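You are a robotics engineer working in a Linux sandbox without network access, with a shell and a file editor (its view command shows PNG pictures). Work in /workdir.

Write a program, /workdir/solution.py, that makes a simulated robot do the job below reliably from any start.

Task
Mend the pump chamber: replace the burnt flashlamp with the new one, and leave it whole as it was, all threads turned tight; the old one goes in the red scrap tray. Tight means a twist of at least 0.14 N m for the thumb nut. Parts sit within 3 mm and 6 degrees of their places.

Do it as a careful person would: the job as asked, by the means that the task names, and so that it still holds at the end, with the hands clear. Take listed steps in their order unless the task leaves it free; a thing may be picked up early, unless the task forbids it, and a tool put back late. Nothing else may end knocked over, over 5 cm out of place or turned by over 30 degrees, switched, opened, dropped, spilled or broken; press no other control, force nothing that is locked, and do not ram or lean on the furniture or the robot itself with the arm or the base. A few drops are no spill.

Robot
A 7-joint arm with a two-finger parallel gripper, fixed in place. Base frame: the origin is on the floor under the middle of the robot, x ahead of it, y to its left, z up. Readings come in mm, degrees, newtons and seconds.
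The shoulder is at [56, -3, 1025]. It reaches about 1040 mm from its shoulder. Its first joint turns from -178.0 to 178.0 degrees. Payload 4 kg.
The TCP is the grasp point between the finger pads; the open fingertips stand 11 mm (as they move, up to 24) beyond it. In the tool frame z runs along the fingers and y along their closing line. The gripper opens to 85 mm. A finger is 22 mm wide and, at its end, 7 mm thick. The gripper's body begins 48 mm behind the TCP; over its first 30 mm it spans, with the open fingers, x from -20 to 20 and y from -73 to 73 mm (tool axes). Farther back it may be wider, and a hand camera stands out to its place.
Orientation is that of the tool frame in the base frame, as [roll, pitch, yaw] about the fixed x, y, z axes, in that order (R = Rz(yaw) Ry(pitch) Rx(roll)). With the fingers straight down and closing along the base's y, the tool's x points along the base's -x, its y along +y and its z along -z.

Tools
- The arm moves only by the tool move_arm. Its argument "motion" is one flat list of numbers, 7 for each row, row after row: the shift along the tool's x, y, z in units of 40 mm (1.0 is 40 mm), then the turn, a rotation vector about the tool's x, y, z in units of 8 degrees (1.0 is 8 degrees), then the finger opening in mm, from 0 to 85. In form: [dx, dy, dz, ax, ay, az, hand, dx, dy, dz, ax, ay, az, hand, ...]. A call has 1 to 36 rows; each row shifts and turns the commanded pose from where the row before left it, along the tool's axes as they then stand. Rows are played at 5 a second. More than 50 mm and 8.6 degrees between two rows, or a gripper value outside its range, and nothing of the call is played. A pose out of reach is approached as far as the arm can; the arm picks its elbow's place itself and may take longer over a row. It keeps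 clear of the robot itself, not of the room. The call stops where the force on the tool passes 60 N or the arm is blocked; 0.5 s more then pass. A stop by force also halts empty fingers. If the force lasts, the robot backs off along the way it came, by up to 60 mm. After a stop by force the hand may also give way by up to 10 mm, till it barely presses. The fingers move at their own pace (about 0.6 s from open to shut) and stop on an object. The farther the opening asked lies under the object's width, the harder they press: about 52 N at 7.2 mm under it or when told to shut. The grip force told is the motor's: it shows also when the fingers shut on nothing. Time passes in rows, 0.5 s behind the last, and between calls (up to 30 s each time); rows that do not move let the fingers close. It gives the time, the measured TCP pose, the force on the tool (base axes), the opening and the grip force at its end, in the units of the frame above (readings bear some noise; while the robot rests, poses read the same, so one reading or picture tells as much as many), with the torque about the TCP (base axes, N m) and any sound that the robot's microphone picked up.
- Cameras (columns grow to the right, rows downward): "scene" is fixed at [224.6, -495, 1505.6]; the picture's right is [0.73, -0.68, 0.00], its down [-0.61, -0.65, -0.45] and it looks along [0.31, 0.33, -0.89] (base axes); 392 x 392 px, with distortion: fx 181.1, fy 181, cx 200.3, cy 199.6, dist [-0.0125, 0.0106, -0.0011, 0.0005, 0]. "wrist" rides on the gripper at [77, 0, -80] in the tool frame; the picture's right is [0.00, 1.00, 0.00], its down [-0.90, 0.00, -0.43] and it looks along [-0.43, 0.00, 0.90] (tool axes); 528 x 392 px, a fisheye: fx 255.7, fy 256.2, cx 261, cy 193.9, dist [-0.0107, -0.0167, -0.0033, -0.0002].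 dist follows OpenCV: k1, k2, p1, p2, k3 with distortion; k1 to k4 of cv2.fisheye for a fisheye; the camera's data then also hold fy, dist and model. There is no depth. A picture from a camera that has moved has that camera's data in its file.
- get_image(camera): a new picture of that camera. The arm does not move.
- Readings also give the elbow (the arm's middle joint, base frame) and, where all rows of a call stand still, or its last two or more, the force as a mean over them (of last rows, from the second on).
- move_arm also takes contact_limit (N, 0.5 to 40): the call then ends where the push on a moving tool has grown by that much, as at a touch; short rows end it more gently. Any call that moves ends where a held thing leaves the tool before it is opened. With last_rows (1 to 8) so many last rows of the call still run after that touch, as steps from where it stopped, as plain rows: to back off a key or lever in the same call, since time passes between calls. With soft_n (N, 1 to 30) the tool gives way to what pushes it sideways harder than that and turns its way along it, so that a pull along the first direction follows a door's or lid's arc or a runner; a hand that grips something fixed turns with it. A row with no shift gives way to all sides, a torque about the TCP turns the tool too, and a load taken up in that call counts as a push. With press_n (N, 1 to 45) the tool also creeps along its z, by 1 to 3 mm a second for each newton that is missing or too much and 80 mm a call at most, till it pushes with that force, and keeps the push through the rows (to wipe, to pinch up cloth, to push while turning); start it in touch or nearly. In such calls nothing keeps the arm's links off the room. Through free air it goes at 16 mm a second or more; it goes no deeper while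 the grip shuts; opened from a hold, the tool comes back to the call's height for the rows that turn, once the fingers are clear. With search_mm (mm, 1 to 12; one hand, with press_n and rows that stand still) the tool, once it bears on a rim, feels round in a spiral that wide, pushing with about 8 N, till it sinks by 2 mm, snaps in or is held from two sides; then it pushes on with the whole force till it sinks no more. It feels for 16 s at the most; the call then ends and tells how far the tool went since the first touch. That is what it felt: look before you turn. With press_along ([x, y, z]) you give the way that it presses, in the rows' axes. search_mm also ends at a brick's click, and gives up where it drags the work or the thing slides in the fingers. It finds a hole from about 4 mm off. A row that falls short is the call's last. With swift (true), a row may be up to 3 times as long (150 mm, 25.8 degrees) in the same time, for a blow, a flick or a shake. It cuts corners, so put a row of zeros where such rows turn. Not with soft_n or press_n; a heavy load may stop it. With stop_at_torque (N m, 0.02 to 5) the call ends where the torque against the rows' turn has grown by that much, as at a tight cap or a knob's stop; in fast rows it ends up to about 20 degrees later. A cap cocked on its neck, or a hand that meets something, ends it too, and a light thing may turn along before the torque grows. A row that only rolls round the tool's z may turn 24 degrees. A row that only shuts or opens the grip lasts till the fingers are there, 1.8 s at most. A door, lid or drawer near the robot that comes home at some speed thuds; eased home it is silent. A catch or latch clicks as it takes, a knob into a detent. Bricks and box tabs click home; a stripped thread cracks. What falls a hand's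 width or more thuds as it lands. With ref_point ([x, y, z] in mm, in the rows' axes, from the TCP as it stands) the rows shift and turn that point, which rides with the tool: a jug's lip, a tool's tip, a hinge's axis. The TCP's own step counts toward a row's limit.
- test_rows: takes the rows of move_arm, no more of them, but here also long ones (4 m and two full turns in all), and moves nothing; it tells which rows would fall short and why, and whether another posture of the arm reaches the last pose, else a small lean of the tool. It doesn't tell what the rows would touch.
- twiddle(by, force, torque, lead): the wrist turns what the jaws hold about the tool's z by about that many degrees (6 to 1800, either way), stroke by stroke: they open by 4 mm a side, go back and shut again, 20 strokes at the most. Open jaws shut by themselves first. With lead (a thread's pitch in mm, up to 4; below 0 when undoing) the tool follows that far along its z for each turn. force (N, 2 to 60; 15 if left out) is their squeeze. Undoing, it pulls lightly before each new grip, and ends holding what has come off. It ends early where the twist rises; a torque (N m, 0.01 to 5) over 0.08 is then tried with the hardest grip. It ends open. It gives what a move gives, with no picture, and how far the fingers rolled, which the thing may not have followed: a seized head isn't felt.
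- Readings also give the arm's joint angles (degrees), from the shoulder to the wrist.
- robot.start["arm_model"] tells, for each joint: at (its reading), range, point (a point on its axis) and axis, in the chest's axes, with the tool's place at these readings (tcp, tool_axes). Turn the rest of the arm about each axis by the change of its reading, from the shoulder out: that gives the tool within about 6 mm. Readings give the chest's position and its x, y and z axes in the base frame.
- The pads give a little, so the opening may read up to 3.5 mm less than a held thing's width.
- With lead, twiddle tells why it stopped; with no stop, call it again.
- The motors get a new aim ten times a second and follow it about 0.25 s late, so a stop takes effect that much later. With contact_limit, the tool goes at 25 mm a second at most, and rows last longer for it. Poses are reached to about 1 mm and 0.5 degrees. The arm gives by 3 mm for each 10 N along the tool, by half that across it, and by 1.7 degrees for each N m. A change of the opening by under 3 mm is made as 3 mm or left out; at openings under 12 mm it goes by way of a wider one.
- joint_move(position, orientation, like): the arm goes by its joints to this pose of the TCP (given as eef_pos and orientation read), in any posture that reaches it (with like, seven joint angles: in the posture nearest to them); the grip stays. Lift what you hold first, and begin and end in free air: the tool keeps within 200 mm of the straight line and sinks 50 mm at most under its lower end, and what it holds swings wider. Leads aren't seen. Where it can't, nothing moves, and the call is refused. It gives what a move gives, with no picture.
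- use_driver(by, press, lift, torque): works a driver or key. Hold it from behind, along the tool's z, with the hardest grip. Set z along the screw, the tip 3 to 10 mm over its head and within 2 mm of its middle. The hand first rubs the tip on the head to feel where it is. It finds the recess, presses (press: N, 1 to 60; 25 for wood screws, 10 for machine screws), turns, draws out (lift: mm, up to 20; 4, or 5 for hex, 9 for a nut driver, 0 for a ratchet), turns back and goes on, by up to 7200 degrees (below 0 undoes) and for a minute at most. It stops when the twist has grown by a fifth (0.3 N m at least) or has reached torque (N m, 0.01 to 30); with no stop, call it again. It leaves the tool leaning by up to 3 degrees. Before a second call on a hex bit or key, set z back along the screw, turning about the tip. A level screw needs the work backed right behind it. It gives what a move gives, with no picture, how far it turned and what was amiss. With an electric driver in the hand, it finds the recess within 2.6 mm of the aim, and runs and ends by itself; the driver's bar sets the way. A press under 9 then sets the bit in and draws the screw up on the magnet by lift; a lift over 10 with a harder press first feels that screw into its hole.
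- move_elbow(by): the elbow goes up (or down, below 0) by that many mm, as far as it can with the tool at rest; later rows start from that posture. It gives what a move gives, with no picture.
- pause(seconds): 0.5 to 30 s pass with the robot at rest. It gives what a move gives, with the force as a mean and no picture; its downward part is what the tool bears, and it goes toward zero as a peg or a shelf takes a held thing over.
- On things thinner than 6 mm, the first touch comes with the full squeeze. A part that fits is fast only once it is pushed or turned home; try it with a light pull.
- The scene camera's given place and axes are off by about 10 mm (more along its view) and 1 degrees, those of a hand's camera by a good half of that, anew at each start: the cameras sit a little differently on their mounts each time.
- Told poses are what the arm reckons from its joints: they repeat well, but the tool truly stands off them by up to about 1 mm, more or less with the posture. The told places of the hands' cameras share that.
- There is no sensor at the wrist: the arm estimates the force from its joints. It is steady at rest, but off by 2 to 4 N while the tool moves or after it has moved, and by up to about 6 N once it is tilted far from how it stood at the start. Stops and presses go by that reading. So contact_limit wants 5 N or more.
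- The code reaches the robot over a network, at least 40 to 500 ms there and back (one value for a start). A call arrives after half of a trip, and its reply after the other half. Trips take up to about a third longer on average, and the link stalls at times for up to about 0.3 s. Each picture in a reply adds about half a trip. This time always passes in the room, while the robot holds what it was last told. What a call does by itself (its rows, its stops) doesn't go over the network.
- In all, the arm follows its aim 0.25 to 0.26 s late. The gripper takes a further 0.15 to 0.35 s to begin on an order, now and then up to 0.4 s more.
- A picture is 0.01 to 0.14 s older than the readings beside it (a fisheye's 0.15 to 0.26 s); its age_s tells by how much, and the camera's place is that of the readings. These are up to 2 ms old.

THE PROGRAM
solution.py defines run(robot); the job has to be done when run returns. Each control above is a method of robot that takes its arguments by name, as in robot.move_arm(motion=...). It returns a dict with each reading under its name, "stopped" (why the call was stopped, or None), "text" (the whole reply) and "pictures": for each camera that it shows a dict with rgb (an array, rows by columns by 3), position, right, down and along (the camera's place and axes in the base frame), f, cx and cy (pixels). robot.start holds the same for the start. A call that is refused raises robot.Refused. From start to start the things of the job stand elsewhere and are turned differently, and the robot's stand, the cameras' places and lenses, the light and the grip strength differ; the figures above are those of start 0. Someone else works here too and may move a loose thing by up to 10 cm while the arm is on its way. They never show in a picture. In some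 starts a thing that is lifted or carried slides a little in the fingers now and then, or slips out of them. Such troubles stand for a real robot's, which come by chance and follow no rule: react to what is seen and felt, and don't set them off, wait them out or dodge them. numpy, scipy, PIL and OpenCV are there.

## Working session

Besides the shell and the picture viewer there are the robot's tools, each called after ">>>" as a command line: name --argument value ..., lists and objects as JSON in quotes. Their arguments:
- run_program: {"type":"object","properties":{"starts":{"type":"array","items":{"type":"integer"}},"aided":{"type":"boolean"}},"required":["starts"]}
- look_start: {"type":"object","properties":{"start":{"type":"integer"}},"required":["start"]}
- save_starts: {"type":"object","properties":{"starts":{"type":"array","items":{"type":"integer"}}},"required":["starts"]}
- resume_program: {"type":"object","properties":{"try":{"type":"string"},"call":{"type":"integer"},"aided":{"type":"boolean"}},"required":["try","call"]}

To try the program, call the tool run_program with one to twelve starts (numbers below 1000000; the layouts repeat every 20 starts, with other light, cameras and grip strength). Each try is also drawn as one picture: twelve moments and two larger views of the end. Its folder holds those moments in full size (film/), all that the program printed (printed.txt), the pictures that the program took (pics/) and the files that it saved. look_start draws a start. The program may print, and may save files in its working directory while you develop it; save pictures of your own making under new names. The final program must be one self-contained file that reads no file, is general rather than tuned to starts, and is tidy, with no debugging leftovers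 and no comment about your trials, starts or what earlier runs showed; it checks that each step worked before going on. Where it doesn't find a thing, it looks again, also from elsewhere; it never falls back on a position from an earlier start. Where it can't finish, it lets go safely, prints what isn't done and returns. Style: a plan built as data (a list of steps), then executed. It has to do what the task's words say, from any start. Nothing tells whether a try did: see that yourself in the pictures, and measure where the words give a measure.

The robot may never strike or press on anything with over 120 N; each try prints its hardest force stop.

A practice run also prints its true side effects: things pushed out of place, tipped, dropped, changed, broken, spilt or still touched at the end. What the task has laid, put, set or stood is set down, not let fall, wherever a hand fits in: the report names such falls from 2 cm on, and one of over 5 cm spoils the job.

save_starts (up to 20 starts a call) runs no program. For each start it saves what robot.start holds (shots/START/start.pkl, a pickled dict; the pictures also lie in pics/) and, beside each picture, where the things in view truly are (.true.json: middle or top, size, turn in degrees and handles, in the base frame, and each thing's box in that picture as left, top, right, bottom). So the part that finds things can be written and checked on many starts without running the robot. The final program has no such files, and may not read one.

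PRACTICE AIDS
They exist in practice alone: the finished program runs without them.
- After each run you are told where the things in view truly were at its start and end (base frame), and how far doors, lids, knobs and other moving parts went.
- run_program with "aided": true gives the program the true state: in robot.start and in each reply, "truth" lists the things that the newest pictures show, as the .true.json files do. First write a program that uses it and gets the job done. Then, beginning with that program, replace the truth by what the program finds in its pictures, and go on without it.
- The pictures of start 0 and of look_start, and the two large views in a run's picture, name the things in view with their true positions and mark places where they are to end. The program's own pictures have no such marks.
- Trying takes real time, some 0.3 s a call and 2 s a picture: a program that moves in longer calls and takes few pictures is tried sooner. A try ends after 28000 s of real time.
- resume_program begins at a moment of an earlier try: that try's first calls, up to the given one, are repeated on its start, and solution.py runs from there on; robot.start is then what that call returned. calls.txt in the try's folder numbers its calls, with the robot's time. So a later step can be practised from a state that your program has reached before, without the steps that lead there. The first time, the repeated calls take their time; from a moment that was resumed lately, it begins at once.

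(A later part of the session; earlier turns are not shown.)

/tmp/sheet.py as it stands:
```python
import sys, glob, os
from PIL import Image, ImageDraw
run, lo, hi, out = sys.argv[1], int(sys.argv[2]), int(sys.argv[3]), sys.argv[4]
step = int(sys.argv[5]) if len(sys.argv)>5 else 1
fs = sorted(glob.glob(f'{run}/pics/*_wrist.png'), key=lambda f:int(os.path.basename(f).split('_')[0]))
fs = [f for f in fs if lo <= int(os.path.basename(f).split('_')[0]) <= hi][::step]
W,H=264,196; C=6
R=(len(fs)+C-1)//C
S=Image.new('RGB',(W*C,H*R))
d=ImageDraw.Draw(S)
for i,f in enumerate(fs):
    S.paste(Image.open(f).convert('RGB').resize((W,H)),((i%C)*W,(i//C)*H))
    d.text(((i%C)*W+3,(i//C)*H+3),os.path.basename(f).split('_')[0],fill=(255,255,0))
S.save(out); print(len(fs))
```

View /tmp/s487a.png

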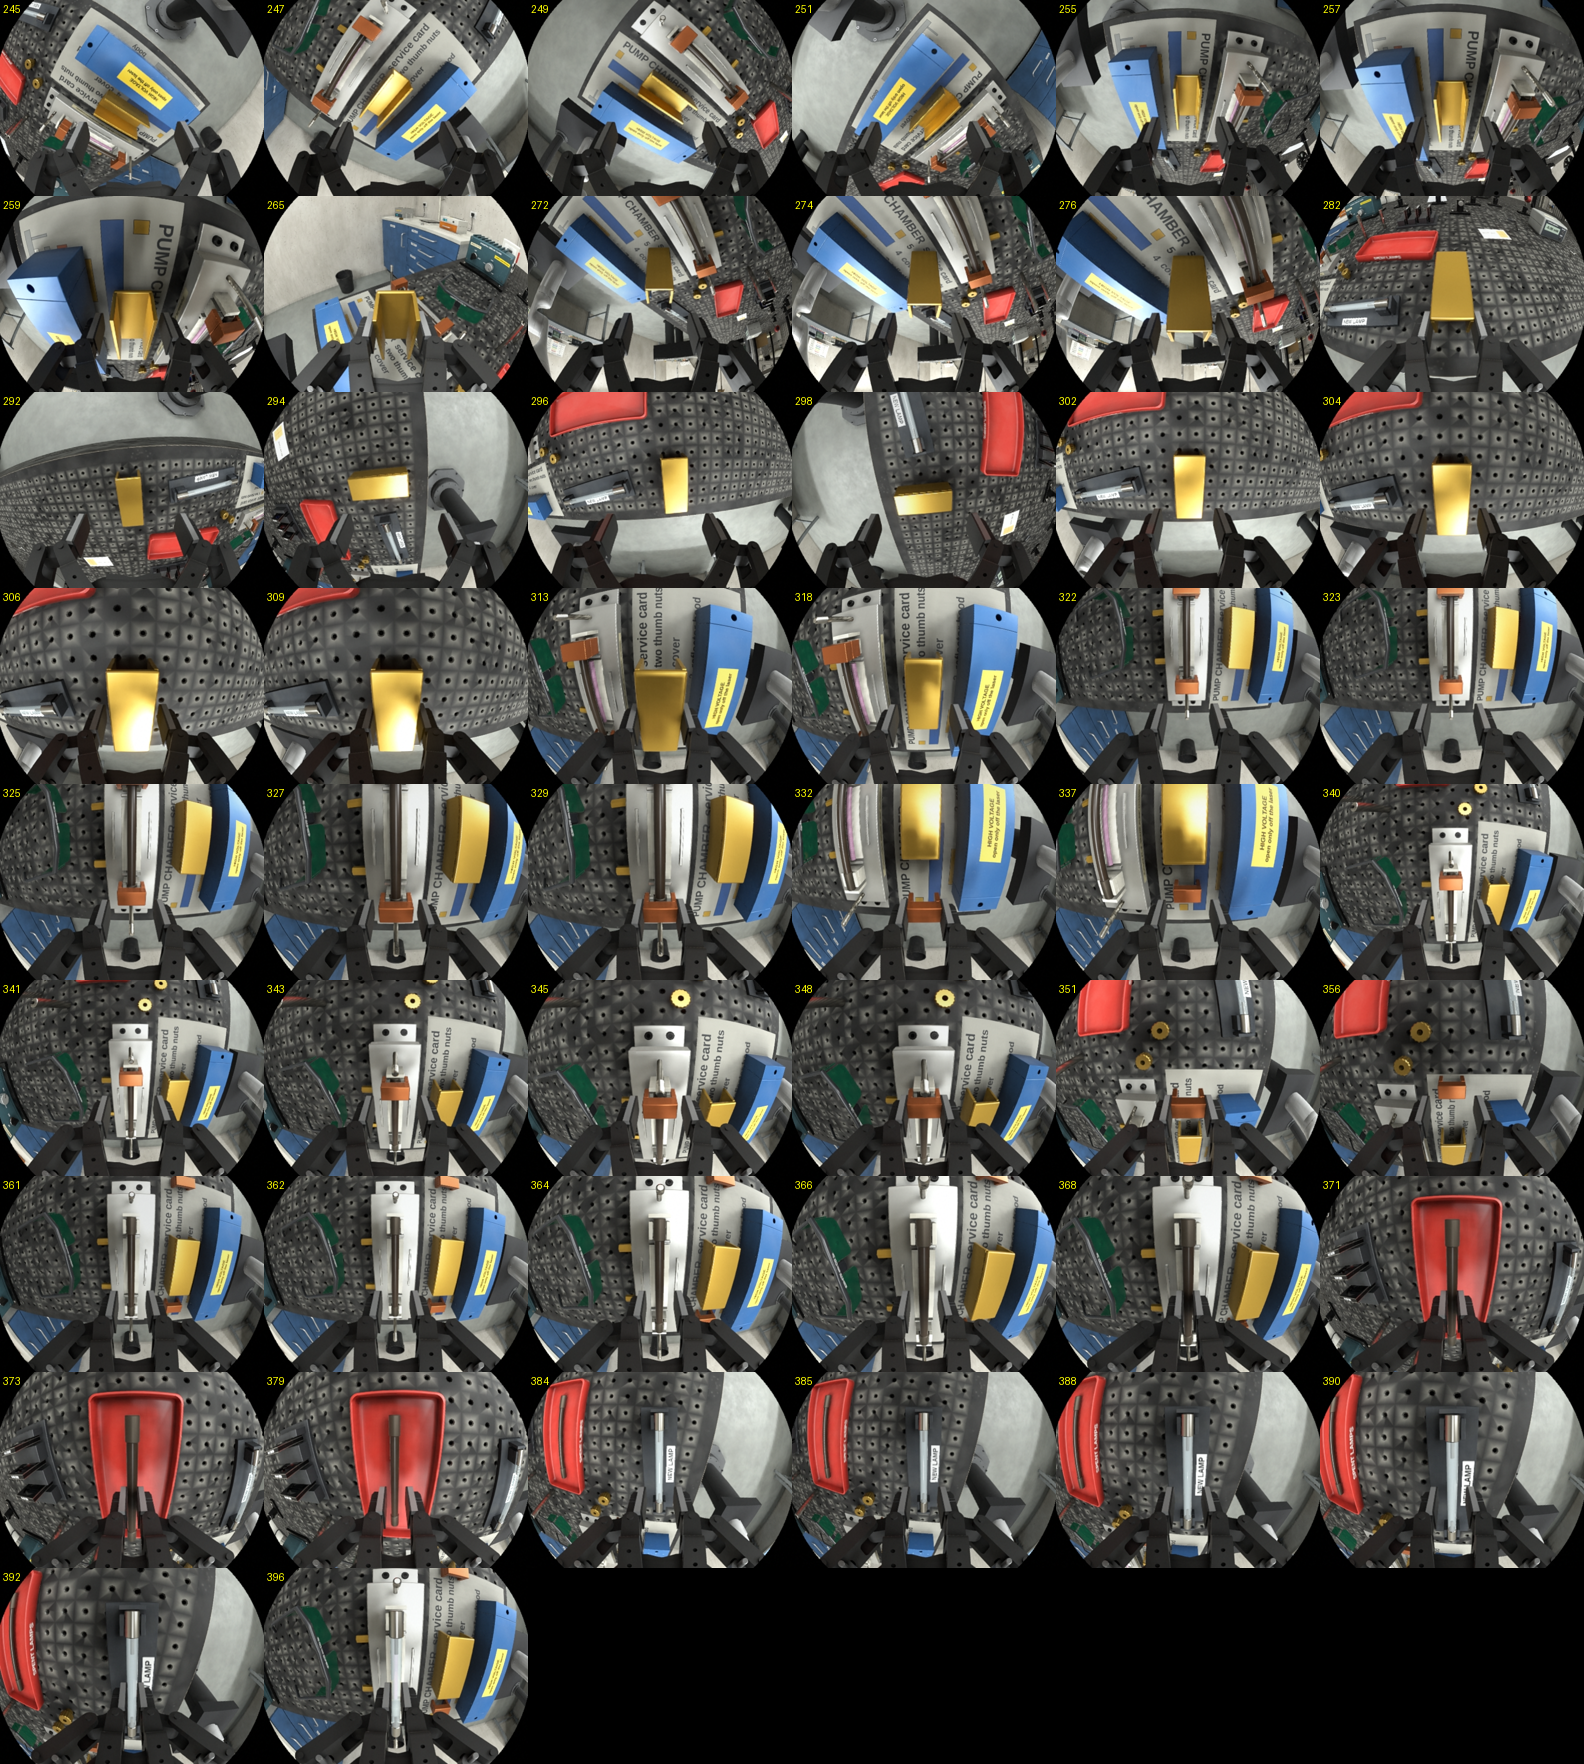

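```bash
cd /workdir && cat dev/job.py | sed -n 520,1000p
```

```text
            on_bench = (np.abs(body - np.mean(BENCH, 1)) < np.ptp(BENCH, axis=1) / 2 + 5).all((1, 2))
            free = on_bench & (least_gap([body_block(kind, way)], blocks) > 14)
            self.ways += [Pose(way.p[free], way.R)] * int(free.any())
        self.places = [Pose(position, way.R) for way in self.ways for position in way.p]
        efforts = np.array([self.efforts(grasp) for grasp in grasps])
        from_above = [grasp.pose.R[2, 2] < -0.99 and abs(grasp.pose.R[1, 1]) > 0.99 and abs(grasp.pose.p[0]) < 1
                      for grasp in grasps]
        self.to_go = np.where([place.tilt < 1 for place in self.places], efforts[from_above].min(0), np.inf)
        for _ in range(4):
            self.after_grasp = (efforts + self.to_go).min(1)
            self.to_go = np.minimum(self.to_go, (efforts + self.after_grasp[:, None]).min(0))

    def effort(self, grasp, pose):
        """How hard a grasp is to take or give up with the part in a pose (or in each of many places)."""
        tool = Pose(pose.p + pose.R @ grasp.pose.p, pose.R @ grasp.pose.R)
        camera_rise, slant, downward = tool.R[2] * [1, 1, -1]
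        lever = np.linalg.norm((pose.R @ grasp.pose.place([0, 0, fingertip(grasp.width)]))[:2])
        if downward < -0.01 or camera_rise < -0.6 or abs(slant) > 0.72 or lever > 32:
            return np.full(tool.p.shape[:-1], np.inf)
        effort = 2 - downward + 2 * abs(slant) + lever / 60 + grasp.risk + self.room.crowding(tool, grasp.opening)
        return np.where(comes_easily(tool), effort, np.inf)

    def efforts(self, grasp):
        return np.concatenate([self.effort(grasp, way) for way in self.ways])

    def first_grasp(self):
        """The grasp to begin with; the fingers open less wide if room is short."""
        part = self.part
        cost, grasp = min(((self.effort(grasp, part.pose) + part.doubt(grasp, part.pose) + after, grasp)
                           for wide, after in zip(square_grasps(part.kind), self.after_grasp)
                           for grasp in (wide, replace(wide, opening=wide.width + 8, risk=wide.risk + 0.8))),
                          key=lambda option: option[0])
        if np.isinf(cost):
            raise Trouble(f"the {part.name} lies where the hand cannot take it")
        return grasp

    def place_for(self, grasp):
        """Where and how to set down the part that is held by a grasp."""
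        cost = self.efforts(grasp) + self.to_go
        cost += [np.linalg.norm(place.p - self.part.pose.p) / 500 for place in self.places]
        if np.isinf(cost.min()):
            raise Trouble(f"there is no room to turn the {self.part.name} over")
        return self.places[cost.argmin()]


# ------------------------------------------------------------------------------------------------------- the job


class Job:
    def __init__(self, robot):
        self.arm = Arm(robot)
        self.parts = {name: Part(name, kind) for name, (kind, _) in PARTS.items()}
        self.chamber = self.tray = self.bench = None
        self.held = self.grasp = None       # the part in the fingers, and how it was taken
        self.in_hand = None                 # its pose in the tool's axes
        self.bad_spots = []
        self.lookouts = itertools.cycle(LOOKOUTS)
        self.rng = np.random.default_rng(0)

    # Getting about

    def raised_clear(self, way, points, relief):
        """The poses of a move, raised so that some points that ride with the tool pass over a relief."""
        straight = np.array([pose.p[2] for pose in way])
        needed = straight - [relief.headroom(pose.place(points)) for pose in way] + TRAVEL_GAP
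        kept = [0, -1] if self.held else slice(None)
        needed[kept] = np.maximum(needed, straight)[kept]
        rows_apart = np.abs(np.subtract.outer(range(len(way)), range(len(way))))
        heights = (needed - 25 * np.maximum(rows_apart - 1, 0)).max(1)
        return [within_reach(pose.raised(rise)) for pose, rise in zip(way, heights - straight)]

    def way_to(self, goal):
        """The poses of a move over all that stands between. A load goes the lowest way, so that it cannot fall far."""
        if not self.held:
            return self.raised_clear(self.arm.line_to(goal, 35), np.vstack([hand_points(85), hand_points(20)]),
                                     self.relief(15, None, TRAVEL_HEIGHT - TRAVEL_GAP))
        load, relief = self.in_hand.place(body_points(self.held.kind)), self.relief(15, self.held, self.held.kind.carry)
        ends = self.chamber.local([self.arm.tool.p, goal.p])
        detours = [()] + [self.chamber.place(ends * [1, 0, 1] + [0, lane, 0]) for lane in LANES]
        ways = [self.raised_clear(self.arm.line_to(goal, 15, via), np.vstack([hand_points(self.grasp.opening), load]),
                                  relief) for via in detours]
        return min(ways, key=lambda way: sum(1600 + (pose.place(load)[:, 2].min() - self.bench) ** 2 for pose in way))

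    def unwind(self):
        """Lifts the hand high and takes it to a plain posture, for when a joint has come near its end."""
        roll, *_ = roll_and_lean(self.arm.tool, 0)
        high = within_reach(Pose([*self.arm.tool.p[:2], self.bench + 280], hand_axes(roll)))
        self.arm.follow(self.arm.line_to(high, 20))
        if self.arm.tool.p[2] > self.bench + 200:
            self.arm.swing_to((SHOULDER + yawed(bearing(high.p)) @ [480, 0, high.p[2] - SHOULDER[2]]).tolist())

    def cross_to(self, goal):
        """Brings the tool over a pose, as low as the way there allows."""
        for tries in range(4):
            if tries == 2 or self.arm.twisted and not self.held:
                self.unwind()
            way = self.way_to(goal)
            if not self.arm.is_at(way[0]):
                self.arm.follow(self.arm.line_to(way[0], 15 if self.held else 35))
            if self.arm.is_at(way[0]):
                self.arm.follow([self.arm.tool] + way[1:])
                if self.arm.is_at(way[-1]):
                    return
        raise Trouble("a place is out of reach")

    def travel(self, goal, opening=None):
        """Takes the empty hand up, across and down to a pose; the fingers are set before the way down."""
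        tool = self.arm.tool
        if np.linalg.norm((goal.p - tool.p)[:2]) > 15 or np.linalg.norm(tool.step_to(goal)[3:]) > 10:
            self.cross_to(goal)
        if opening is not None and opening != self.arm.opening:
            self.arm.set_fingers(opening)
        if not self.arm.is_at(goal):
            self.arm.go(goal)

    def tool_for(self, pose, height=0):
        """The tool pose that puts the held part so far over a pose."""
        return (pose @ self.in_hand.inverse()).raised(height)

    # Looking

    def look_from(self, tool):
        """Takes a picture from a tool pose, or from as much higher as there is room."""
        room = self.relief(25, self.held).headroom(within_reach(tool).place(hand_points(85)))
        tool = within_reach(tool.raised(max(20 - room, 0)))
        if self.held:
            self.cross_to(tool)
        else:
            self.travel(tool, 85)
        return self.arm.look()

    def view_from_above(self, place, height):
        distance = np.clip(np.hypot(*(place - SHOULDER)[:2]) - 60, 250, None)
        position = SHOULDER * [1, 1, 0] + yawed(bearing(place)) @ [distance, 0, self.bench + height]
        return self.look_from(Pose(position, hand_axes(180 + bearing(place), SURVEY_LEAN)))

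    def survey(self, centre, radius):
        """Yields pictures of the bench round a place, each from another side."""
        for side in ((0.4, 0, 0), (-0.4, 0, 0), (0, 0.5, 0), (0, -0.5, 0), (-0.9, 0, 0), (0.9, 0, 0)):
            yield self.view_from_above(centre + radius * self.chamber.R @ side, 130 + 0.4 * radius)

    def views_round(self, place):
        """Close pictures of a place from four sides."""
        rolls = [bearing(place) + roll for roll in (45, 135, 225, 315)]
        position = np.array([*place[:2], max(self.bench + 136, place[2] + 80)])
        return [self.look_from(Pose(position - 35 * yawed(roll)[:, 0], hand_axes(roll))) for roll in rolls]

    def settled(self, part, pose):
        """A seen pose, made exact if the part lies about flat on the bench, in the tray, in its seat or at its home."""
        level = self.level_under(pose)
        for place in (part.seat, part.home):
            if place and np.linalg.norm(place.p - pose.p) < 12:
                level = place.p[2] - part.kind.size[2] / 2
        flat = part.kind.laid_flat(pose, level)
        return flat if pose.is_near(flat, 3.5, 6) else pose

    def over_tray(self, points):
        return (np.abs(self.tray.local(points)[..., :2]) < np.array(TRAY.size[:2]) / 2).all()

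    def level_under(self, pose):
        return self.bench + TRAY_FLOOR * self.over_tray(pose.p)

    def neighbours(self, part, place):
        """The other parts that were set aside round a place, the nearest first."""
        apart = {other: np.linalg.norm(other.pose.p - place) for other in self.parts.values()
                 if not (other is part or other.kind in LAMPS or other.in_chamber)}
        return sorted((other for other in apart if apart[other] < 120 + other.kind.size[0] / 2), key=apart.get)

    def screened(self, shots, part, place):
        """The shots, told of the neighbours that may hide a part at a place."""
        for shot in shots:
            shot.screens += [(other.pose, other.kind.fallen or other.kind.solids)
                             for other in self.neighbours(part, place) if not other.lost]
        return shots

    def gone_from(self, shot, part):
        """How much of a part's top a shot should show, yet shows in another colour."""
        points = part.pose.place(0.8 * body_points(part.kind, 5))
        top = points[points[:, 2] > part.pose.p[2]]
        rays = top[:, None] + np.linspace(0.02, 0.6, 40)[:, None] * (shot.camera.p - top)[:, None]
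        in_view = shot.shows(top) & (self.relief(0, part).headroom(rays) > 0)
        return np.mean(in_view & (part.kind.colour(shot.sample(shot.project(top)[None]))[0] < 0.3))

    def take_stock(self, shots, part):
        """Follows the parts that were set aside near one, as they may have been moved. Tells whether any is lost."""
        for other in self.neighbours(part, part.pose.p):
            pose, share = fit(shots, other.solids, other.pose, other.kind.level_sigma(other.pose, 5, 5))
            if share > SEEN:
                other.pose = self.settled(other, pose)
            elif share < 0.3 and np.mean([self.gone_from(shot, other) for shot in shots]) > 0.17:
                other.lost = True
        return any(other.lost for other in self.parts.values())

    def find_level(self, kind, centre, radius, levels, strayed_from=()):
        """Seeks a lamp or the tray round centre from more and more sides. One that has strayed may lie aslant."""
        length, width, height = kind.size
        sigma, shots = kind.sigma(8, 8, 8, 6, 6, 8) if strayed_from else kind.sigma(8, 8, 0.5, 0, 0, 8), []
        for shot in self.survey(centre, radius):
            shots = shots[-1:] + [shot]
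            if len(shots) > 1:
                guesses = seek(shots, (length, width, height / 5), kind.colour, centre, radius, levels)
                fits = [fit(shots, kind.solids, guess, sigma) for guess in (*guesses, *strayed_from)]
                poses = [pose for pose, share in fits if share > 0.5]
                if poses:
                    return max(poses, key=lambda pose: evidence(shots, kind.solids, pose))
        return None

    def guesses(self, part, shots, centre, radius):
        """Rough poses round centre at which the shots show a part's colour where no other part accounts for it."""
        kind, span = part.kind, radius + np.linalg.norm(part.kind.size) / 2
        grid = lattice([centre[0] + [-span, span], centre[1] + [-span, span],
                        (self.bench, self.bench + max(130, kind.size[0] + 15))],
                       np.clip(span / 35, 2, min(kind.size) / 4.5))
        filled = carve(shots, kind.colour, grid)
        for other in self.parts.values():
            if other is not part and other.kind not in LAMPS:
                filled[(np.abs(other.pose.local(grid)) < np.array(other.kind.size) / 2 + 3).all(-1)] = 0
        return tumble(grid, filled, kind.fallen or kind.solids, self.rng)

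    def identify(self, part, shots, place):
        """The pose, any way up, in which close shots show a part near a place; None if they show it in none."""
        kind, solids, size = part.kind, part.kind.fallen or part.kind.solids, np.array(part.kind.size)
        corners, tried, found = np.vstack([solid.points for solid in solids]), [], []

        def weigh(guess):
            if not any(kind.alike(guess, other) for other in tried):
                tried.append(guess)
                pose, share = fit(shots, solids, guess, kind.sigma(4, 4, 4, 10, 10, 10))
                sunk = pose.place(corners)[:, 2].min() < self.bench - 2.5
                found.append((evidence(shots, solids, pose) * (0.3 if sunk else 0.9), share, pose))
                flat = kind.laid_flat(pose, self.level_under(pose))
                pose, share = fit(shots, solids, flat, kind.level_sigma(flat, 4, 8), (6, 3, 1.5))
                found.append((evidence(shots, solids, pose), share, pose))

        for guess in [part.pose] + self.guesses(part, shots, place, 20):
            if len(tried) < 9:
                weigh(guess)
        best = max(found, key=lambda entry: entry[0])[2]
        for quarter in QUARTER_TURNS:
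            if np.abs(np.abs(quarter) @ size - size).max() < 15:
                weigh(Pose(best.p, best.R @ quarter))
        score, share, pose = max(found, key=lambda entry: entry[0])
        others = [other for other in self.parts.values() if other is not part and other.kind is kind]
        mistaken = any(np.linalg.norm(pose.p - other.pose.p) < 12 for other in others)
        return pose if share > SEEN and score > 50 and not mistaken else None

    def find_loose(self, part):
        """Seeks a part that may have fallen over, first where it was and then all over the bench."""
        centre = part.pose.p
        near = self.views_round(centre)
        self.take_stock(near, part)
        self.screened(near, part, centre)
        for radius in (100, 300):
            shots, places = near if radius < 200 else list(itertools.islice(self.survey(centre, radius), 4)), []
            for guess in self.guesses(part, shots, centre, radius):
                if len(places) < 3 and all(np.linalg.norm(guess.p - p) > 15 + max(part.kind.size) / 2 for p in places):
                    places.append(guess.p)
                    nearby = np.linalg.norm((guess.p - centre)[:2]) < 30
                    close = near if nearby else self.screened(self.views_round(guess.p), part, guess.p)
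                    pose = self.identify(part, close, guess.p)
                    if pose:
                        return pose
        return None

    def search(self, part):
        """Finds a part anew that is not where or as it was."""
        kind = part.kind
        if kind in LAMPS:
            heights = np.arange(self.bench + kind.size[2] / 2, part.seat.p[2] + kind.entry + 8, 10)
            pose = (self.find_level(kind, part.pose.p, 140, heights, [part.pose])
                    or self.find_level(kind, part.pose.p, 300, heights, [part.pose]))
        else:
            pose = self.find_loose(part)
        if not pose:
            raise Trouble(f"the {part.name} is nowhere to be seen")
        if kind.round_about == 2:
            across = pose.local(pose.p + (np.cross(UP, pose.R[:, 2]) if 10 < pose.tilt < 170 else part.seat.R[:, 1]))
            pose = pose.nudged([0, 0, 0, 0, 0, np.degrees(np.arctan2(-across[0], across[1]))])
        elif pose.R[:, 0] @ part.pose.R[:, 0] < 0:
            pose = pose.nudged([0, 0, 0, 0, 0, 180])
        part.pose, part.lost = self.settled(part, pose), False

    def confirm(self, part, reaches=(8, 4, 2, 1.5)):
        """Takes a picture, tells whether the part is about where it is thought to be, and refines that place.

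        Less of it has to show if it was doubted before and then found again.
        """
        pose, share = fit([self.arm.look()], part.solids, part.pose, part.kind.level_sigma(part.pose, 4, 3), reaches)
        there = share > SEEN - 0.06 * len(part.misses[:3]) and np.linalg.norm(pose.p - part.pose.p) < 10
        if there:
            part.pose = pose
        return there

    def check_load(self):
        """Makes sure that the part is still held, and follows it if it has slid in the fingers."""
        if self.arm.width < self.grasp.squeeze + 2:
            raise Dropped("it is no longer in the fingers")
        kind, expected, shots = self.held.kind, self.arm.tool @ self.in_hand, [self.arm.look()]

        def seen(lower, *slack):
            sigma = kind.sigma(*(np.reshape(slack, (2, 3)) @ np.abs(self.in_hand.R).round(1)).ravel())
            return fit(shots, self.held.solids, expected.raised(-lower), sigma, (12, 6, 3, 1.5))

        slack = (1.5, 0.1, 0.4, 0, 0.3, 0) if kind in LAMPS else (1 if self.grasp.plain else 3, 0.1, 3, 0, 3, 0)
        pose, share = seen(0, *slack)
        slid = share > SEEN and not expected.is_near(pose, 1.2, 2)
        if share <= SEEN and kind not in LAMPS:
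            pose, share = max((seen(lower, 4, 0.3, 4, 0, 5, 0) for lower in (6, 12, 18)), key=lambda found: found[1])
            slid = share > 0.55 and not expected.is_near(pose, 6, 8)
        if slid:
            self.in_hand = self.arm.tool.inverse() @ pose

    def is_seated(self, part, slack=2.0):
        """Looks whether a part lies in its seat, a lamp from both ends; if it seems not to, from further along too."""
        kind, lamp, shots = part.kind, part.kind in LAMPS, []
        sigma = kind.sigma(1, 1, 2, 0, 1, 1) if lamp else kind.sigma(0.7, 1, 3, 2, 2, 1)
        ends = np.outer([1, -1], [kind.size[0] / 2 * lamp, 0, 0])
        for along, roll in [(0, 0)] + [(0, 180)] * lamp + [(45, 0)]:
            self.travel(within_reach(part.seat @ Pose([along, 0, kind.grip + 50], hand_axes(roll))))
            shots.append(self.arm.look())
            pose, share = fit(shots, kind.solids, part.seat, sigma)
            off = part.seat.local(pose.place(ends)) - ends
            in_place = max(off.max(), (off * [-1, -1, -0.5]).max()) < slack
            if len(shots) > lamp and share > 0.35 and in_place and pose.tilt < 3:
                part.pose = part.seat
                return True
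        return False

    # Room

    def obstacles(self, without=None):
        groups = (self.chamber, FIXTURES), (self.tray, TRAY_WALLS), (self.parts["new lamp"].home, LAMP_REST)
        blocks = [Block(pose @ Pose([x, y, 0]), length, width, BENCH_LEVEL, top)
                  for pose, group in groups if pose for x, y, length, width, top in group]
        return blocks + [body_block(part.kind, part.pose) for part in self.parts.values() if part is not without]

    def relief(self, margin, without=None, floor=0):
        return Relief(self.obstacles(without), margin, self.chamber.p, self.bench + floor)

    def room(self, part):
        return Room(self.obstacles(part), self.chamber.p, self.bench)

    def off_limits(self):
        """Where nothing is to be set down."""
        lamps = [lamp_block(part.pose) for part in self.parts.values() if part.kind in LAMPS]
        return self.bad_spots + lamps + [body_block(TRAY, self.tray), Block(self.parts["new lamp"].home, 172, 52, -30)]

    def righting(self, part):
        return Righting(part, self.room(part), self.obstacles(part) + self.off_limits(), self.chamber)

    def free_spot(self, part):
        """The nearest place on the bench where a part and the hand round it are well clear of everything, if any."""
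        kind, lamp, cover = part.kind, self.parts["new lamp"], self.parts["cover"]
        length, width, height = kind.size
        (x0, x1), (y0, y1) = STORE
        x, y = (v.ravel() for v in np.meshgrid(np.arange(x0 + length / 2, x1 - length / 2, 3.0),
                                               np.arange(y1 - width / 2, y0 + width / 2, -3.0)))
        spots = Pose(self.chamber.place(np.c_[x, y, np.full(len(x), BENCH_LEVEL + height / 2)]), self.chamber.R)
        standing = self.obstacles(part)
        wanted = self.off_limits() + hand_blocks(NEW_LAMP, lamp.pose) + hand_blocks(OLD_LAMP, self.tray)
        room = self.free_spot(cover) if kind is NUT and cover.in_chamber else None
        if room:
            wanted += [body_block(COVER, room), sight_block(COVER, room)] + hand_blocks(COVER, room)
        gap = np.minimum(least_gap(hand_blocks(kind, spots) + [sight_block(kind, spots)], standing),
                         least_gap([body_block(kind, spots)], standing + wanted) - 5)
        stretch = overreach(Pose(spots.p + [0, 0, kind.grip + 50], DOWN))
        if kind is COVER:
            cost = np.hypot(0.3 * x, y1 - y)
        else:
            along = -170 if kind is NUT else self.chamber.local(part.seat.p)[0]
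            cost = np.hypot(0.8 * (x - along), y) + 2 * np.maximum(np.maximum(x - x1, y - y1) + 45, 0)
        cost += 10 * np.maximum(12 - gap, 0) + np.maximum(stretch + 80, 0) + 1e5 * ((gap < 2) | (stretch > 0))
        return Pose(spots.p[cost.argmin()], spots.R) if cost.min() < 1e5 else None

    # Picking up

    def ways_round(self, kind, pose):
        """A lamp's pose turned, the least first, so that the hand over it is within reach and the range of its roll."""
        if not 20 < (pose.yaw - bearing(pose.p)) % 360 <= 200:
            pose = pose.nudged([0, 0, 0, 0, 0, 180])
        leaned = [pose.nudged([0, 0, 0, lean, 0, 0]) for lean in sorted(range(-30, 31, 2), key=abs)]
        return [way for way in leaned if overreach((way @ kind.plain_grasp().pose).raised(45)) < 0] or [pose]

    def choose_grasp(self, part):
        """The plain grasp if the part stands upright with room for the hand, else the first of those that right it."""
        kind, room = part.kind, self.room(part)

        def cost(pose, grasp):
            return room.crowding(pose @ grasp.pose, grasp.opening) + grasp.risk + part.doubt(grasp, pose)

        if kind in LAMPS:
            ways = self.ways_round(kind, part.pose)
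            grasps = [replace(kind.plain_grasp(along=along), opening=opening)
                      for along in (0, 18, -18, 36, -36) for opening in (kind.opening, 19)]
            part.pose, grasp = (ways[0], grasps[0]) if part.in_chamber else min(
                itertools.product(ways, grasps), key=lambda option: cost(*option) + option[0].tilt / 15)
            return grasp
        if part.in_chamber:
            return kind.plain_grasp()
        handy = part.pose.tilt < 4 and overreach((part.pose @ kind.plain_grasp().pose).raised(45)) < 0
        for angle in (0, 45, -45, 90, 135, 180) if kind is NUT else (0, 180):
            in_range = 15 < (part.pose.yaw + angle - bearing(part.pose.p)) % 360 < 345
            if handy and in_range and cost(part.pose, kind.plain_grasp(angle)) < Room.BLOCKED:
                if kind is NUT:
                    part.pose, angle = part.pose.nudged([0, 0, 0, 0, 0, angle]), 0
                return kind.plain_grasp(angle)
        return self.righting(part).first_grasp()

    def clear_round(self, part):
        """Moves the nearest taller neighbour away from a part. Tells whether there was one."""
        body = body_block(part.kind, part.pose)
        for other in self.neighbours(part, part.pose.p):
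            block = body_block(other.kind, other.pose)
            in_the_way = block.gap(lamp_block(part.pose)) < 0 if part.kind in LAMPS else block.gap(body) < 12
            if in_the_way and block.high > body.high + 3 and self.free_spot(other):
                self.take_off(other)
                return True
        return False

    def make_room(self, part):
        """Slides or rolls a part free under the shut fingertips. Tells whether there was more room to be had."""
        if body_block(part.kind, part.pose).low > self.level_under(part.pose) + 3:
            return False
        around = self.room(part), self.obstacles(part)
        slide = best_roll(part, *around) if part.kind in LAMPS else best_slide(part, *around, self.chamber)
        if not slide:
            return self.clear_round(part)
        tool, shifts = slide
        self.travel(tool.raised(25), 0)
        self.arm.line_up(tool.raised(25))
        part.lost = True
        if self.arm.sink(self.arm.tool.p[2] - fingertip(0) - self.bench - 4, 6):
            self.arm.drag(shifts, 8)
        self.arm.go(Pose([*self.arm.tool.p[:2], tool.p[2] + 25], tool.R), step=10)
        return True

    def approach(self, part, grasp):
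        """Brings the open fingers round a part, looking at it on the way. Tells whether it is between them.

        A fallen part that has been missed before is taken less deeply if something stops the fingers.
        """
        def backed_off(distance):
            return part.pose @ grasp.pose @ Pose([0, 0, -distance])

        def there():
            return self.confirm(part) or part.in_chamber and not (part.handled or part.misses)

        if not there():
            return False
        if not self.arm.go(backed_off(grasp.depth), step=5, contact_limit=9) and there():
            self.arm.go(backed_off(0), step=5, contact_limit=9)
            self.confirm(part, (5, 2, 1.5))
            if np.linalg.norm(self.arm.tool.p - backed_off(0).p) < 3:
                return True
            shallow, across = self.arm.tool @ Pose([0, 0, -2]), np.abs(grasp.pose.R[:, 1]).argmax()
            if part.misses and not grasp.plain and gives_hold(part.kind, part.pose.inverse() @ shallow, across) >= 40:
                self.arm.go(shallow)
                return True
        self.arm.go(self.arm.tool @ Pose([0, 0, -grasp.depth]), step=10)
        return False

    def turn_nut(self, part, **arguments):
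        """One spell of strokes on a nut on its stud. Gives why they stopped and how far the fingers rolled."""
        stopped = self.arm.call("twiddle", **arguments)
        rolled = re.search(r"fingers rolled: -?([\d.]+)", self.arm.reply["text"])
        if "nothing" in stopped:
            part.lost = True
            raise Trouble(f"the fingers have lost the {part.name}")
        if "no room" in stopped:
            self.arm.set_fingers(part.kind.opening)
            self.arm.go(Pose([*part.seat.p[:2], self.arm.tool.p[2]], part.seat.R @ DOWN))
        return stopped, float(rolled.group(1)) if rolled else 0.0

    def unscrew(self, part):
        force = 30
        for _ in range(8):
            stopped, _ = self.turn_nut(part, by=-1800, force=force, lead=-THREAD_PITCH)
            if "come off" in stopped:
                self.arm.opening = part.kind.squeeze
                return
            if stopped:
```

```bash
cd /workdir && python3 /tmp/sheet.py runs/039_start487 120 244 /tmp/s487c.png; sed -n 1000,1400p dev/job.py
```

```text
31
            if stopped:
                force = 60
        raise Trouble(f"the {part.name} does not come off")

    def pick_up(self, part, grasp):
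        """Shuts the fingers on the part that is between them, frees it and lifts it a little."""
        kind, in_chamber = part.kind, part.in_chamber
        if not part.handled and part.home:
            part.home = kind.laid_flat(part.pose, part.pose.p[2] - kind.size[2] / 2)
        elif not part.handled and kind not in LAMPS and np.linalg.norm(part.pose.p - part.seat.p) < 3:
            part.seat.p[:2] = part.pose.p[:2]       # the seat as the camera sees it from the gripping pose
        part.handled = True
        if kind is NUT and in_chamber:
            self.unscrew(part)
            in_hand, sigma = grasp.pose.inverse(), (1, 0.5, 3, 0, 0, 0)
        else:
            self.arm.set_fingers(grasp.squeeze)
            in_hand = (self.arm.tool.inverse() @ part.pose).squared_to(np.array([0.0, 1.0, 0.0]))
            in_hand.p[1], sigma = 0, (1.5, 1, 0.2, 0, 0, 0.1)
        if not max(grasp.width - 4, grasp.squeeze + 2) < self.arm.width < grasp.width + 2.5:
            part.lost, part.misses = True, (*part.misses, self.arm.tool)
            self.arm.set_fingers(grasp.opening)
            self.arm.go(self.arm.tool @ Pose([0, 0, -grasp.depth]), step=10)
            raise Trouble(f"the fingers did not close on the {part.name}")
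        if grasp.plain:
            tool = self.arm.tool
            pose, share = fit([self.arm.look()], kind.solids, tool @ in_hand, kind.sigma(*sigma), (6, 3, 2, 1.5))
            in_hand = tool.inverse() @ pose if share > SEEN else in_hand
        self.held, self.grasp, self.in_hand, part.misses = part, grasp, in_hand, ()
        self.arm.go(self.arm.tool.raised(10 + in_chamber * kind.entry), step=6)

    def reach_for(self, part, look_round):
        """One try at taking a part, or else at getting it to where the hand has room round it."""
        for other in self.parts.values():
            if other.lost:
                self.search(other)
        grasp = self.choose_grasp(part)
        aim = part.pose @ grasp.pose
        cramped = self.room(part).crowding(aim, grasp.opening) > Room.CRAMPED or part.pose.tilt < 4 and not grasp.plain
        if cramped and self.make_room(part):
            return
        self.travel(within_reach(aim @ Pose([0, 0, -grasp.depth - 35])), grasp.opening)
        if look_round and self.take_stock([self.arm.look()], part):
            return
        if self.approach(part, grasp):
            self.pick_up(part, grasp)
        else:
            part.lost, part.misses = True, (*part.misses, aim)

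    def fetch(self, part):
        """Takes a part in the plain grasp, wherever it is and however it lies, unless it is so held already."""
        for tries in range(12):
            if self.held is part and self.grasp.plain:
                return
            if self.held:
                self.set_aside()
            self.reach_for(part, look_round=tries == 0)
        raise Trouble(f"the fingers do not get round the {part.name}")

    # Setting down

    def lower_onto(self, pose):
        """Lowers the held part until it bears. Gives how far over the pose that is."""
        height = self.arm.tool.p[2] - self.tool_for(pose).p[2]
        if not self.arm.sink(height + 10, 6 if self.grasp.plain and self.held.kind is not COVER else 8):
            self.check_load()
            raise Trouble(f"nothing bears the {self.held.name} there")
        return self.arm.tool.p[2] - self.tool_for(pose).p[2]

    def let_go(self, opening=None):
        """Opens the fingers and draws them back off the part."""
        self.held.pose, self.held = self.arm.tool @ self.in_hand, None
        self.arm.set_fingers(opening or self.grasp.opening)
        self.arm.go(self.arm.tool @ Pose([0, 0, -self.grasp.depth - 4]), step=10)

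    def set_down(self, pose, opening=None):
        """Sets the held part down on a level place, unless something is in the way there."""
        part, slack = self.held, self.grasp.slack
        self.cross_to(self.tool_for(pose))
        self.check_load()
        if self.arm.go(self.tool_for(pose, slack + 1), step=5, contact_limit=8) or self.lower_onto(pose) > slack:
            self.bad_spots.append(body_block(part.kind, pose))
            self.grasp = replace(self.grasp, slack=19)      # or else it hangs lower in the fingers than it seems
            self.arm.go(self.arm.tool.raised(12), step=6)
            raise Trouble(f"something is in the way of the {part.name}")
        if part.kind in LAMPS and pose.tilt > 3:
            self.arm.go(self.arm.tool.raised(2))
        self.let_go(opening)
        part.pose = Pose([*part.pose.p[:2], pose.p[2]], part.pose.squared_to(UP).R)

    def set_aside(self):
        """Sets the held part down out of the way; one that had fallen over, a step nearer to standing upright."""
        part = self.held
        if not self.grasp.plain:
            self.set_down(self.righting(part).place_for(replace(self.grasp, pose=self.in_hand.inverse())))
            part.lost = part.pose.p[2] < self.bench + 35    # seen afresh, unless it is too tall to look at from above
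            return
        place = self.ways_round(part.kind, part.home)[0] if part.home else self.free_spot(part)
        if not place:
            raise Trouble(f"there is no room for the {part.name}")
        self.set_down(place)
        if not self.confirm(part):
            self.search(part)

    def insert(self, seat):
        """Lowers the held part into a seat; where it bears too early, lifts it and tries a little to the side.

        It gives up on a part that has slid far in the fingers.
        """
        part, kind = self.held, self.held.kind
        self.cross_to(self.tool_for(seat, kind.entry + 10))
        for nudge in NUDGES:
            self.check_load()
            if not self.in_hand.is_near(self.grasp.pose.inverse(), 8, 7):
                break
            aim = seat @ Pose(nudge)
            if not self.arm.go(self.tool_for(aim, kind.gate + 3), step=3, contact_limit=7):
                self.arm.line_up(self.tool_for(aim, kind.gate + 3))
                if self.lower_onto(aim) < kind.seated:
                    return
            height = self.arm.tool.p[2] - self.tool_for(seat).p[2]
            self.arm.go(self.arm.tool.raised(max(6, kind.gate + 5 - height)), step=5)
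        self.arm.go(self.tool_for(seat, kind.entry + 15), step=6)
        raise Trouble(f"the {part.name} does not go into its seat")

    def press_home(self, part, snaps):
        """Presses on a clip with the shut fingertips until it is heard to snap."""
        over = part.seat @ Pose([0, 0, part.kind.size[2] / 2 + fingertip(0) + 4], DOWN)
        self.arm.set_fingers(0)
        self.arm.go(over, step=5)
        for force in (20, 30, 40, 45):
            self.arm.play([np.zeros(6)] * 10, press_n=force)
            if self.arm.snaps > snaps:
                break
        self.arm.go(over.raised(15), step=5)
        if self.arm.snaps == snaps:
            raise Trouble(f"the {part.name} does not snap in")

    def screw_down(self, part):
        """Turns the held nut until it has stood the torque twice and goes no further, or else three times."""
        part.pose, self.held, stands = part.seat, None, 0
        for _ in range(10):
            stopped, rolled = self.turn_nut(part, by=1800, force=30, lead=THREAD_PITCH, torque=NUT_TORQUE)
            stands += "torque" in stopped or "too hard" in stopped
            if stands > 2 or stands > 1 and rolled < 30:
                break
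        self.arm.set_fingers(part.kind.opening)
        self.arm.go(self.arm.tool.raised(35), step=10)
        if stands < 2:
            part.lost = True
            raise Trouble(f"the {part.name} does not come tight")

    # The steps

    def spot_chamber(self):
        """A first, rough pose of the chamber, by the label on its cover, once two views agree on it."""
        seen = []
        for x, y in itertools.islice(self.lookouts, len(LOOKOUTS)):
            self.arm.swing_to([x, y, 1185])
            shots = [self.arm.look()]
            guesses = seek(shots, (85, 28, 24), YELLOW.mask, shots[0].camera.p, 300, range(880, 1020, 12))[:3]
            fits = [fit(shots, COVER.solids, guess, [10, 10, 20, 0, 0, 8], (10, 5, 3, 1.5)) for guess in guesses]
            poses = [pose for pose, share in fits if share > 0.35]
            for pose, other in itertools.product(poses, seen):
                if np.linalg.norm(pose.p - other.p) < 35:
                    return Pose((pose.p + other.p) / 2, pose.R @ yawed(180 * (pose.local(SHOULDER)[1] < 0))), shots
            seen += poses
        raise Trouble("the chamber is nowhere to be seen")

    def measure_chamber(self, _):
        """Finds the chamber, and from views all round it both its pose and the camera's seat on its mount."""
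        self.arm.mount[:] = 0
        (chamber, shots), sigma = self.spot_chamber(), [10, 10, 10, 0, 0, 3]
        for position, roll, lean in CALIBRATION_VIEWS + WORKING_VIEWS:
            self.arm.go(within_reach(chamber @ Pose(position, hand_axes(roll, lean))))
            shots.append(self.arm.look())
            chamber, share = fit(shots, SHUT_CHAMBER, chamber, sigma, (30, 20, 10, 6, 3, 1.5), calibrate=True)
            if share < np.interp(len(shots), [2, 8], [0.35, 0.6]):
                raise Trouble("the views of the chamber do not agree")
        chamber, _ = fit(shots[1:], SHUT_CHAMBER, chamber, sigma, (3, 2, 1.5), calibrate=True)
        self.chamber, _ = fit(shots[-len(WORKING_VIEWS):], SHUT_CHAMBER, chamber, [1, 1, 0, 0, 0, 0.3], (2, 1.5))
        self.bench = self.chamber.p[2] + BENCH_LEVEL
        for name, (_, seat) in PARTS.items():
            self.parts[name].pose = self.parts[name].seat = self.chamber @ Pose(seat)

    def find_on_bench(self, kind, levels, name):
        for centre in ((-190, 70, 0), (190, 70, 0), (-190, -200, 0)):
            pose = self.find_level(kind, self.chamber.place(centre), 300, levels)
            if pose:
                return pose
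        raise Trouble(f"the {name} is nowhere to be seen")

    def find_tray(self, _=None):
        self.tray = self.find_on_bench(TRAY, [self.bench + TRAY.size[2] / 2], "scrap tray")

    def find_new_lamp(self, part):
        part.pose = part.home = self.find_on_bench(NEW_LAMP, [self.bench + REST_HEIGHT + 6], part.name)

    def take_off(self, part):
        self.fetch(part)
        self.set_aside()

    def scrap(self, part):
        """Lays a lamp in the tray, wherever that stands by now."""
        self.fetch(part)
        for _ in range(3):
            bed = self.ways_round(part.kind, part.kind.laid_flat(self.tray, self.bench + TRAY_FLOOR))[0]
            self.cross_to(self.tool_for(bed, 35))
            pose, share = fit([self.arm.look()], TRAY.solids, self.tray, [5, 5, 0.5, 0, 0, 3], (12, 6, 3, 1.5))
            if share > 0.3 and np.linalg.norm(pose.p - self.tray.p) < 10:
                break
            self.find_tray()
        self.set_down(bed, opening=19)
        if not self.in_tray(part, self.confirm(part, (12, 6, 3, 1.5))):
            raise Trouble(f"the {part.name} is not in the tray")

    def in_tray(self, part, just_seen=False):
        if not just_seen:
            self.find_tray()
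            self.search(part)
        ends = part.pose.place([[-77, 0, 0], [77, 0, 0]])
        return self.over_tray(ends) and ends[:, 2].max() < self.bench + TRAY.size[2]

    def put_on(self, part):
        """Seats a part and makes it fast. After a failed try it is set aside and gripped afresh."""
        if self.held:
            self.set_aside()
        self.fetch(part)
        snaps = self.arm.snaps
        self.insert(part.seat.raised(THREAD_LENGTH * (part.kind is NUT)))
        if part.kind is NUT:
            self.screw_down(part)
        else:
            self.let_go()
        if part.kind is CLIP and self.is_seated(part, slack=3.5):
            self.press_home(part, snaps)
        elif not self.is_seated(part):
            part.lost = True
            raise Trouble(f"the {part.name} does not lie in its seat")

    def firm_up(self, part):
        """Turns a nut on until it slips in the hardest grip, as it may have been eased by the other."""
        grasp, part.pose = part.kind.plain_grasp(), part.seat
        self.travel((part.seat @ grasp.pose).raised(grasp.depth + 20), grasp.opening)
        if not self.approach(part, grasp):
            raise Trouble(f"the fingers do not get round the {part.name}")
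        self.arm.set_fingers(0)
        self.arm.roll(30, 2 * NUT_TORQUE)
        gripped = self.arm.width > grasp.width - 4
        self.arm.set_fingers(grasp.opening)
        self.arm.go(self.arm.tool.raised(35), step=10)
        if not gripped:
            raise Trouble(f"the fingers did not close on the {part.name}")

    def check_scrap(self, part):
        if self.held or not self.in_tray(part):
            self.scrap(part)

    def withdraw(self, _=None):
        self.view_from_above(self.chamber.place([0, 150, 0]), 250)

    # Carrying out a plan

    def attempt(self, action, part):
        """Does one step, afresh after trouble. Gives the last trouble if it never worked."""
        for _ in range(6):
            try:
                return action(self, part)
            except Trouble as trouble:
                last = trouble
                if isinstance(trouble, Dropped) and self.held:
                    self.held.pose, self.held.lost = self.arm.tool @ self.in_hand, True
                    self.held = None
        return last

    def put_down_here(self, _):
        if self.held:
            self.arm.sink(self.arm.tool.p[2] - self.bench, 8)
            self.let_go()

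    def give_up(self):
        """Sets down what is held and gets the hand clear."""
        if self.held:
            self.attempt(lambda job, _: job.held and job.set_aside(), None)
        if self.held:
            self.attempt(Job.put_down_here, None)
        if self.bench:
            self.attempt(Job.withdraw, None)


PLAN = [
    ("measure the chamber", Job.measure_chamber, None),
    ("find the scrap tray", Job.find_tray, None),
    ("find the {}", Job.find_new_lamp, "new lamp"),
    ("unscrew the {}", Job.take_off, "right nut"),
    ("unscrew the {}", Job.take_off, "left nut"),
    ("lift off the {}", Job.take_off, "cover"),
    ("lift off the {}", Job.take_off, "hood"),
    ("pull off the {}", Job.take_off, "left clip"),
    ("pull off the {}", Job.take_off, "right clip"),
    ("lay the {} in the scrap tray", Job.scrap, "burnt lamp"),
    ("lay the {} in the chamber", Job.put_on, "new lamp"),
    ("snap on the {}", Job.put_on, "right clip"),
    ("snap on the {}", Job.put_on, "left clip"),
    ("put on the {}", Job.put_on, "hood"),
    ("put on the {}", Job.put_on, "cover"),
    ("screw on the {}", Job.put_on, "left nut"),
    ("screw on the {}", Job.put_on, "right nut"),
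    ("turn the {} tight", Job.firm_up, "left nut"),
    ("turn the {} tight", Job.firm_up, "right nut"),
    ("see that the {} is still in the tray", Job.check_scrap, "burnt lamp"),
    ("take the hand away", Job.withdraw, None),
]


def run(robot):
    job = Job(robot)
    for index, (_, action, name) in enumerate(PLAN):
        trouble = job.attempt(action, job.parts.get(name))
        if trouble:
            job.give_up()
            print(f"Stopped, as {trouble}. Not done:", "; ".join(words.format(n) for words, _, n in PLAN[index:]))
            return
    print("The flashlamp is replaced, the chamber is whole and the burnt lamp lies in the scrap tray.")
```

View /tmp/s487c.png

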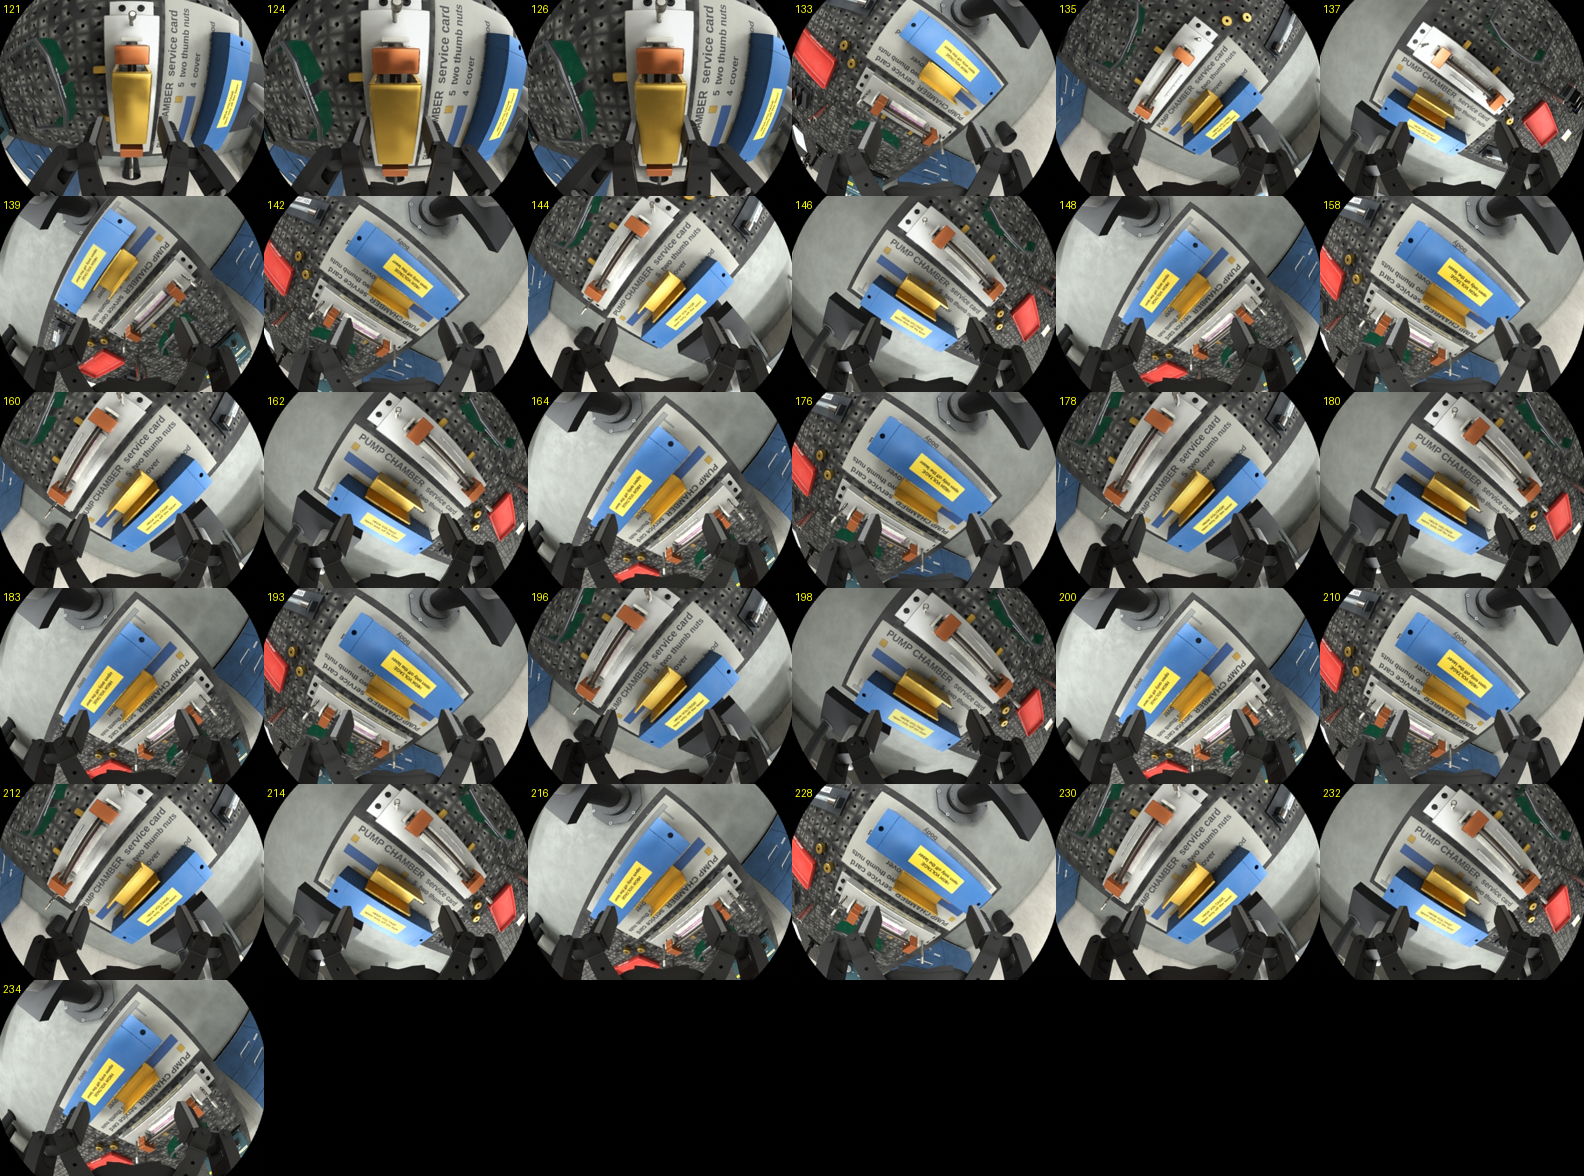

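```bash
cd /workdir && for s in 480 481 482 483 484 485 486 487 488 489 490 491; do echo "$s: $(ls runs/039_start$s/pics | grep -c wrist.png) pics; twiddles $(grep -c twiddle runs/039_start$s/calls.txt)"; done; python3 /tmp/sheet.py runs/039_start483 60 330 /tmp/s483a.png 2; python3 /tmp/sheet.py runs/039_start483 331 700 /tmp/s483b.png 2
```

```text
480: 137 pics; twiddles 14
481: 138 pics; twiddles 14
482: 129 pics; twiddles 14
483: 160 pics; twiddles 15
484: 130 pics; twiddles 15
485: 131 pics; twiddles 14
486: 129 pics; twiddles 16
487: 178 pics; twiddles 14
488: 130 pics; twiddles 14
489: 132 pics; twiddles 15
490: 131 pics; twiddles 14
491: 151 pics; twiddles 14
41
28
```

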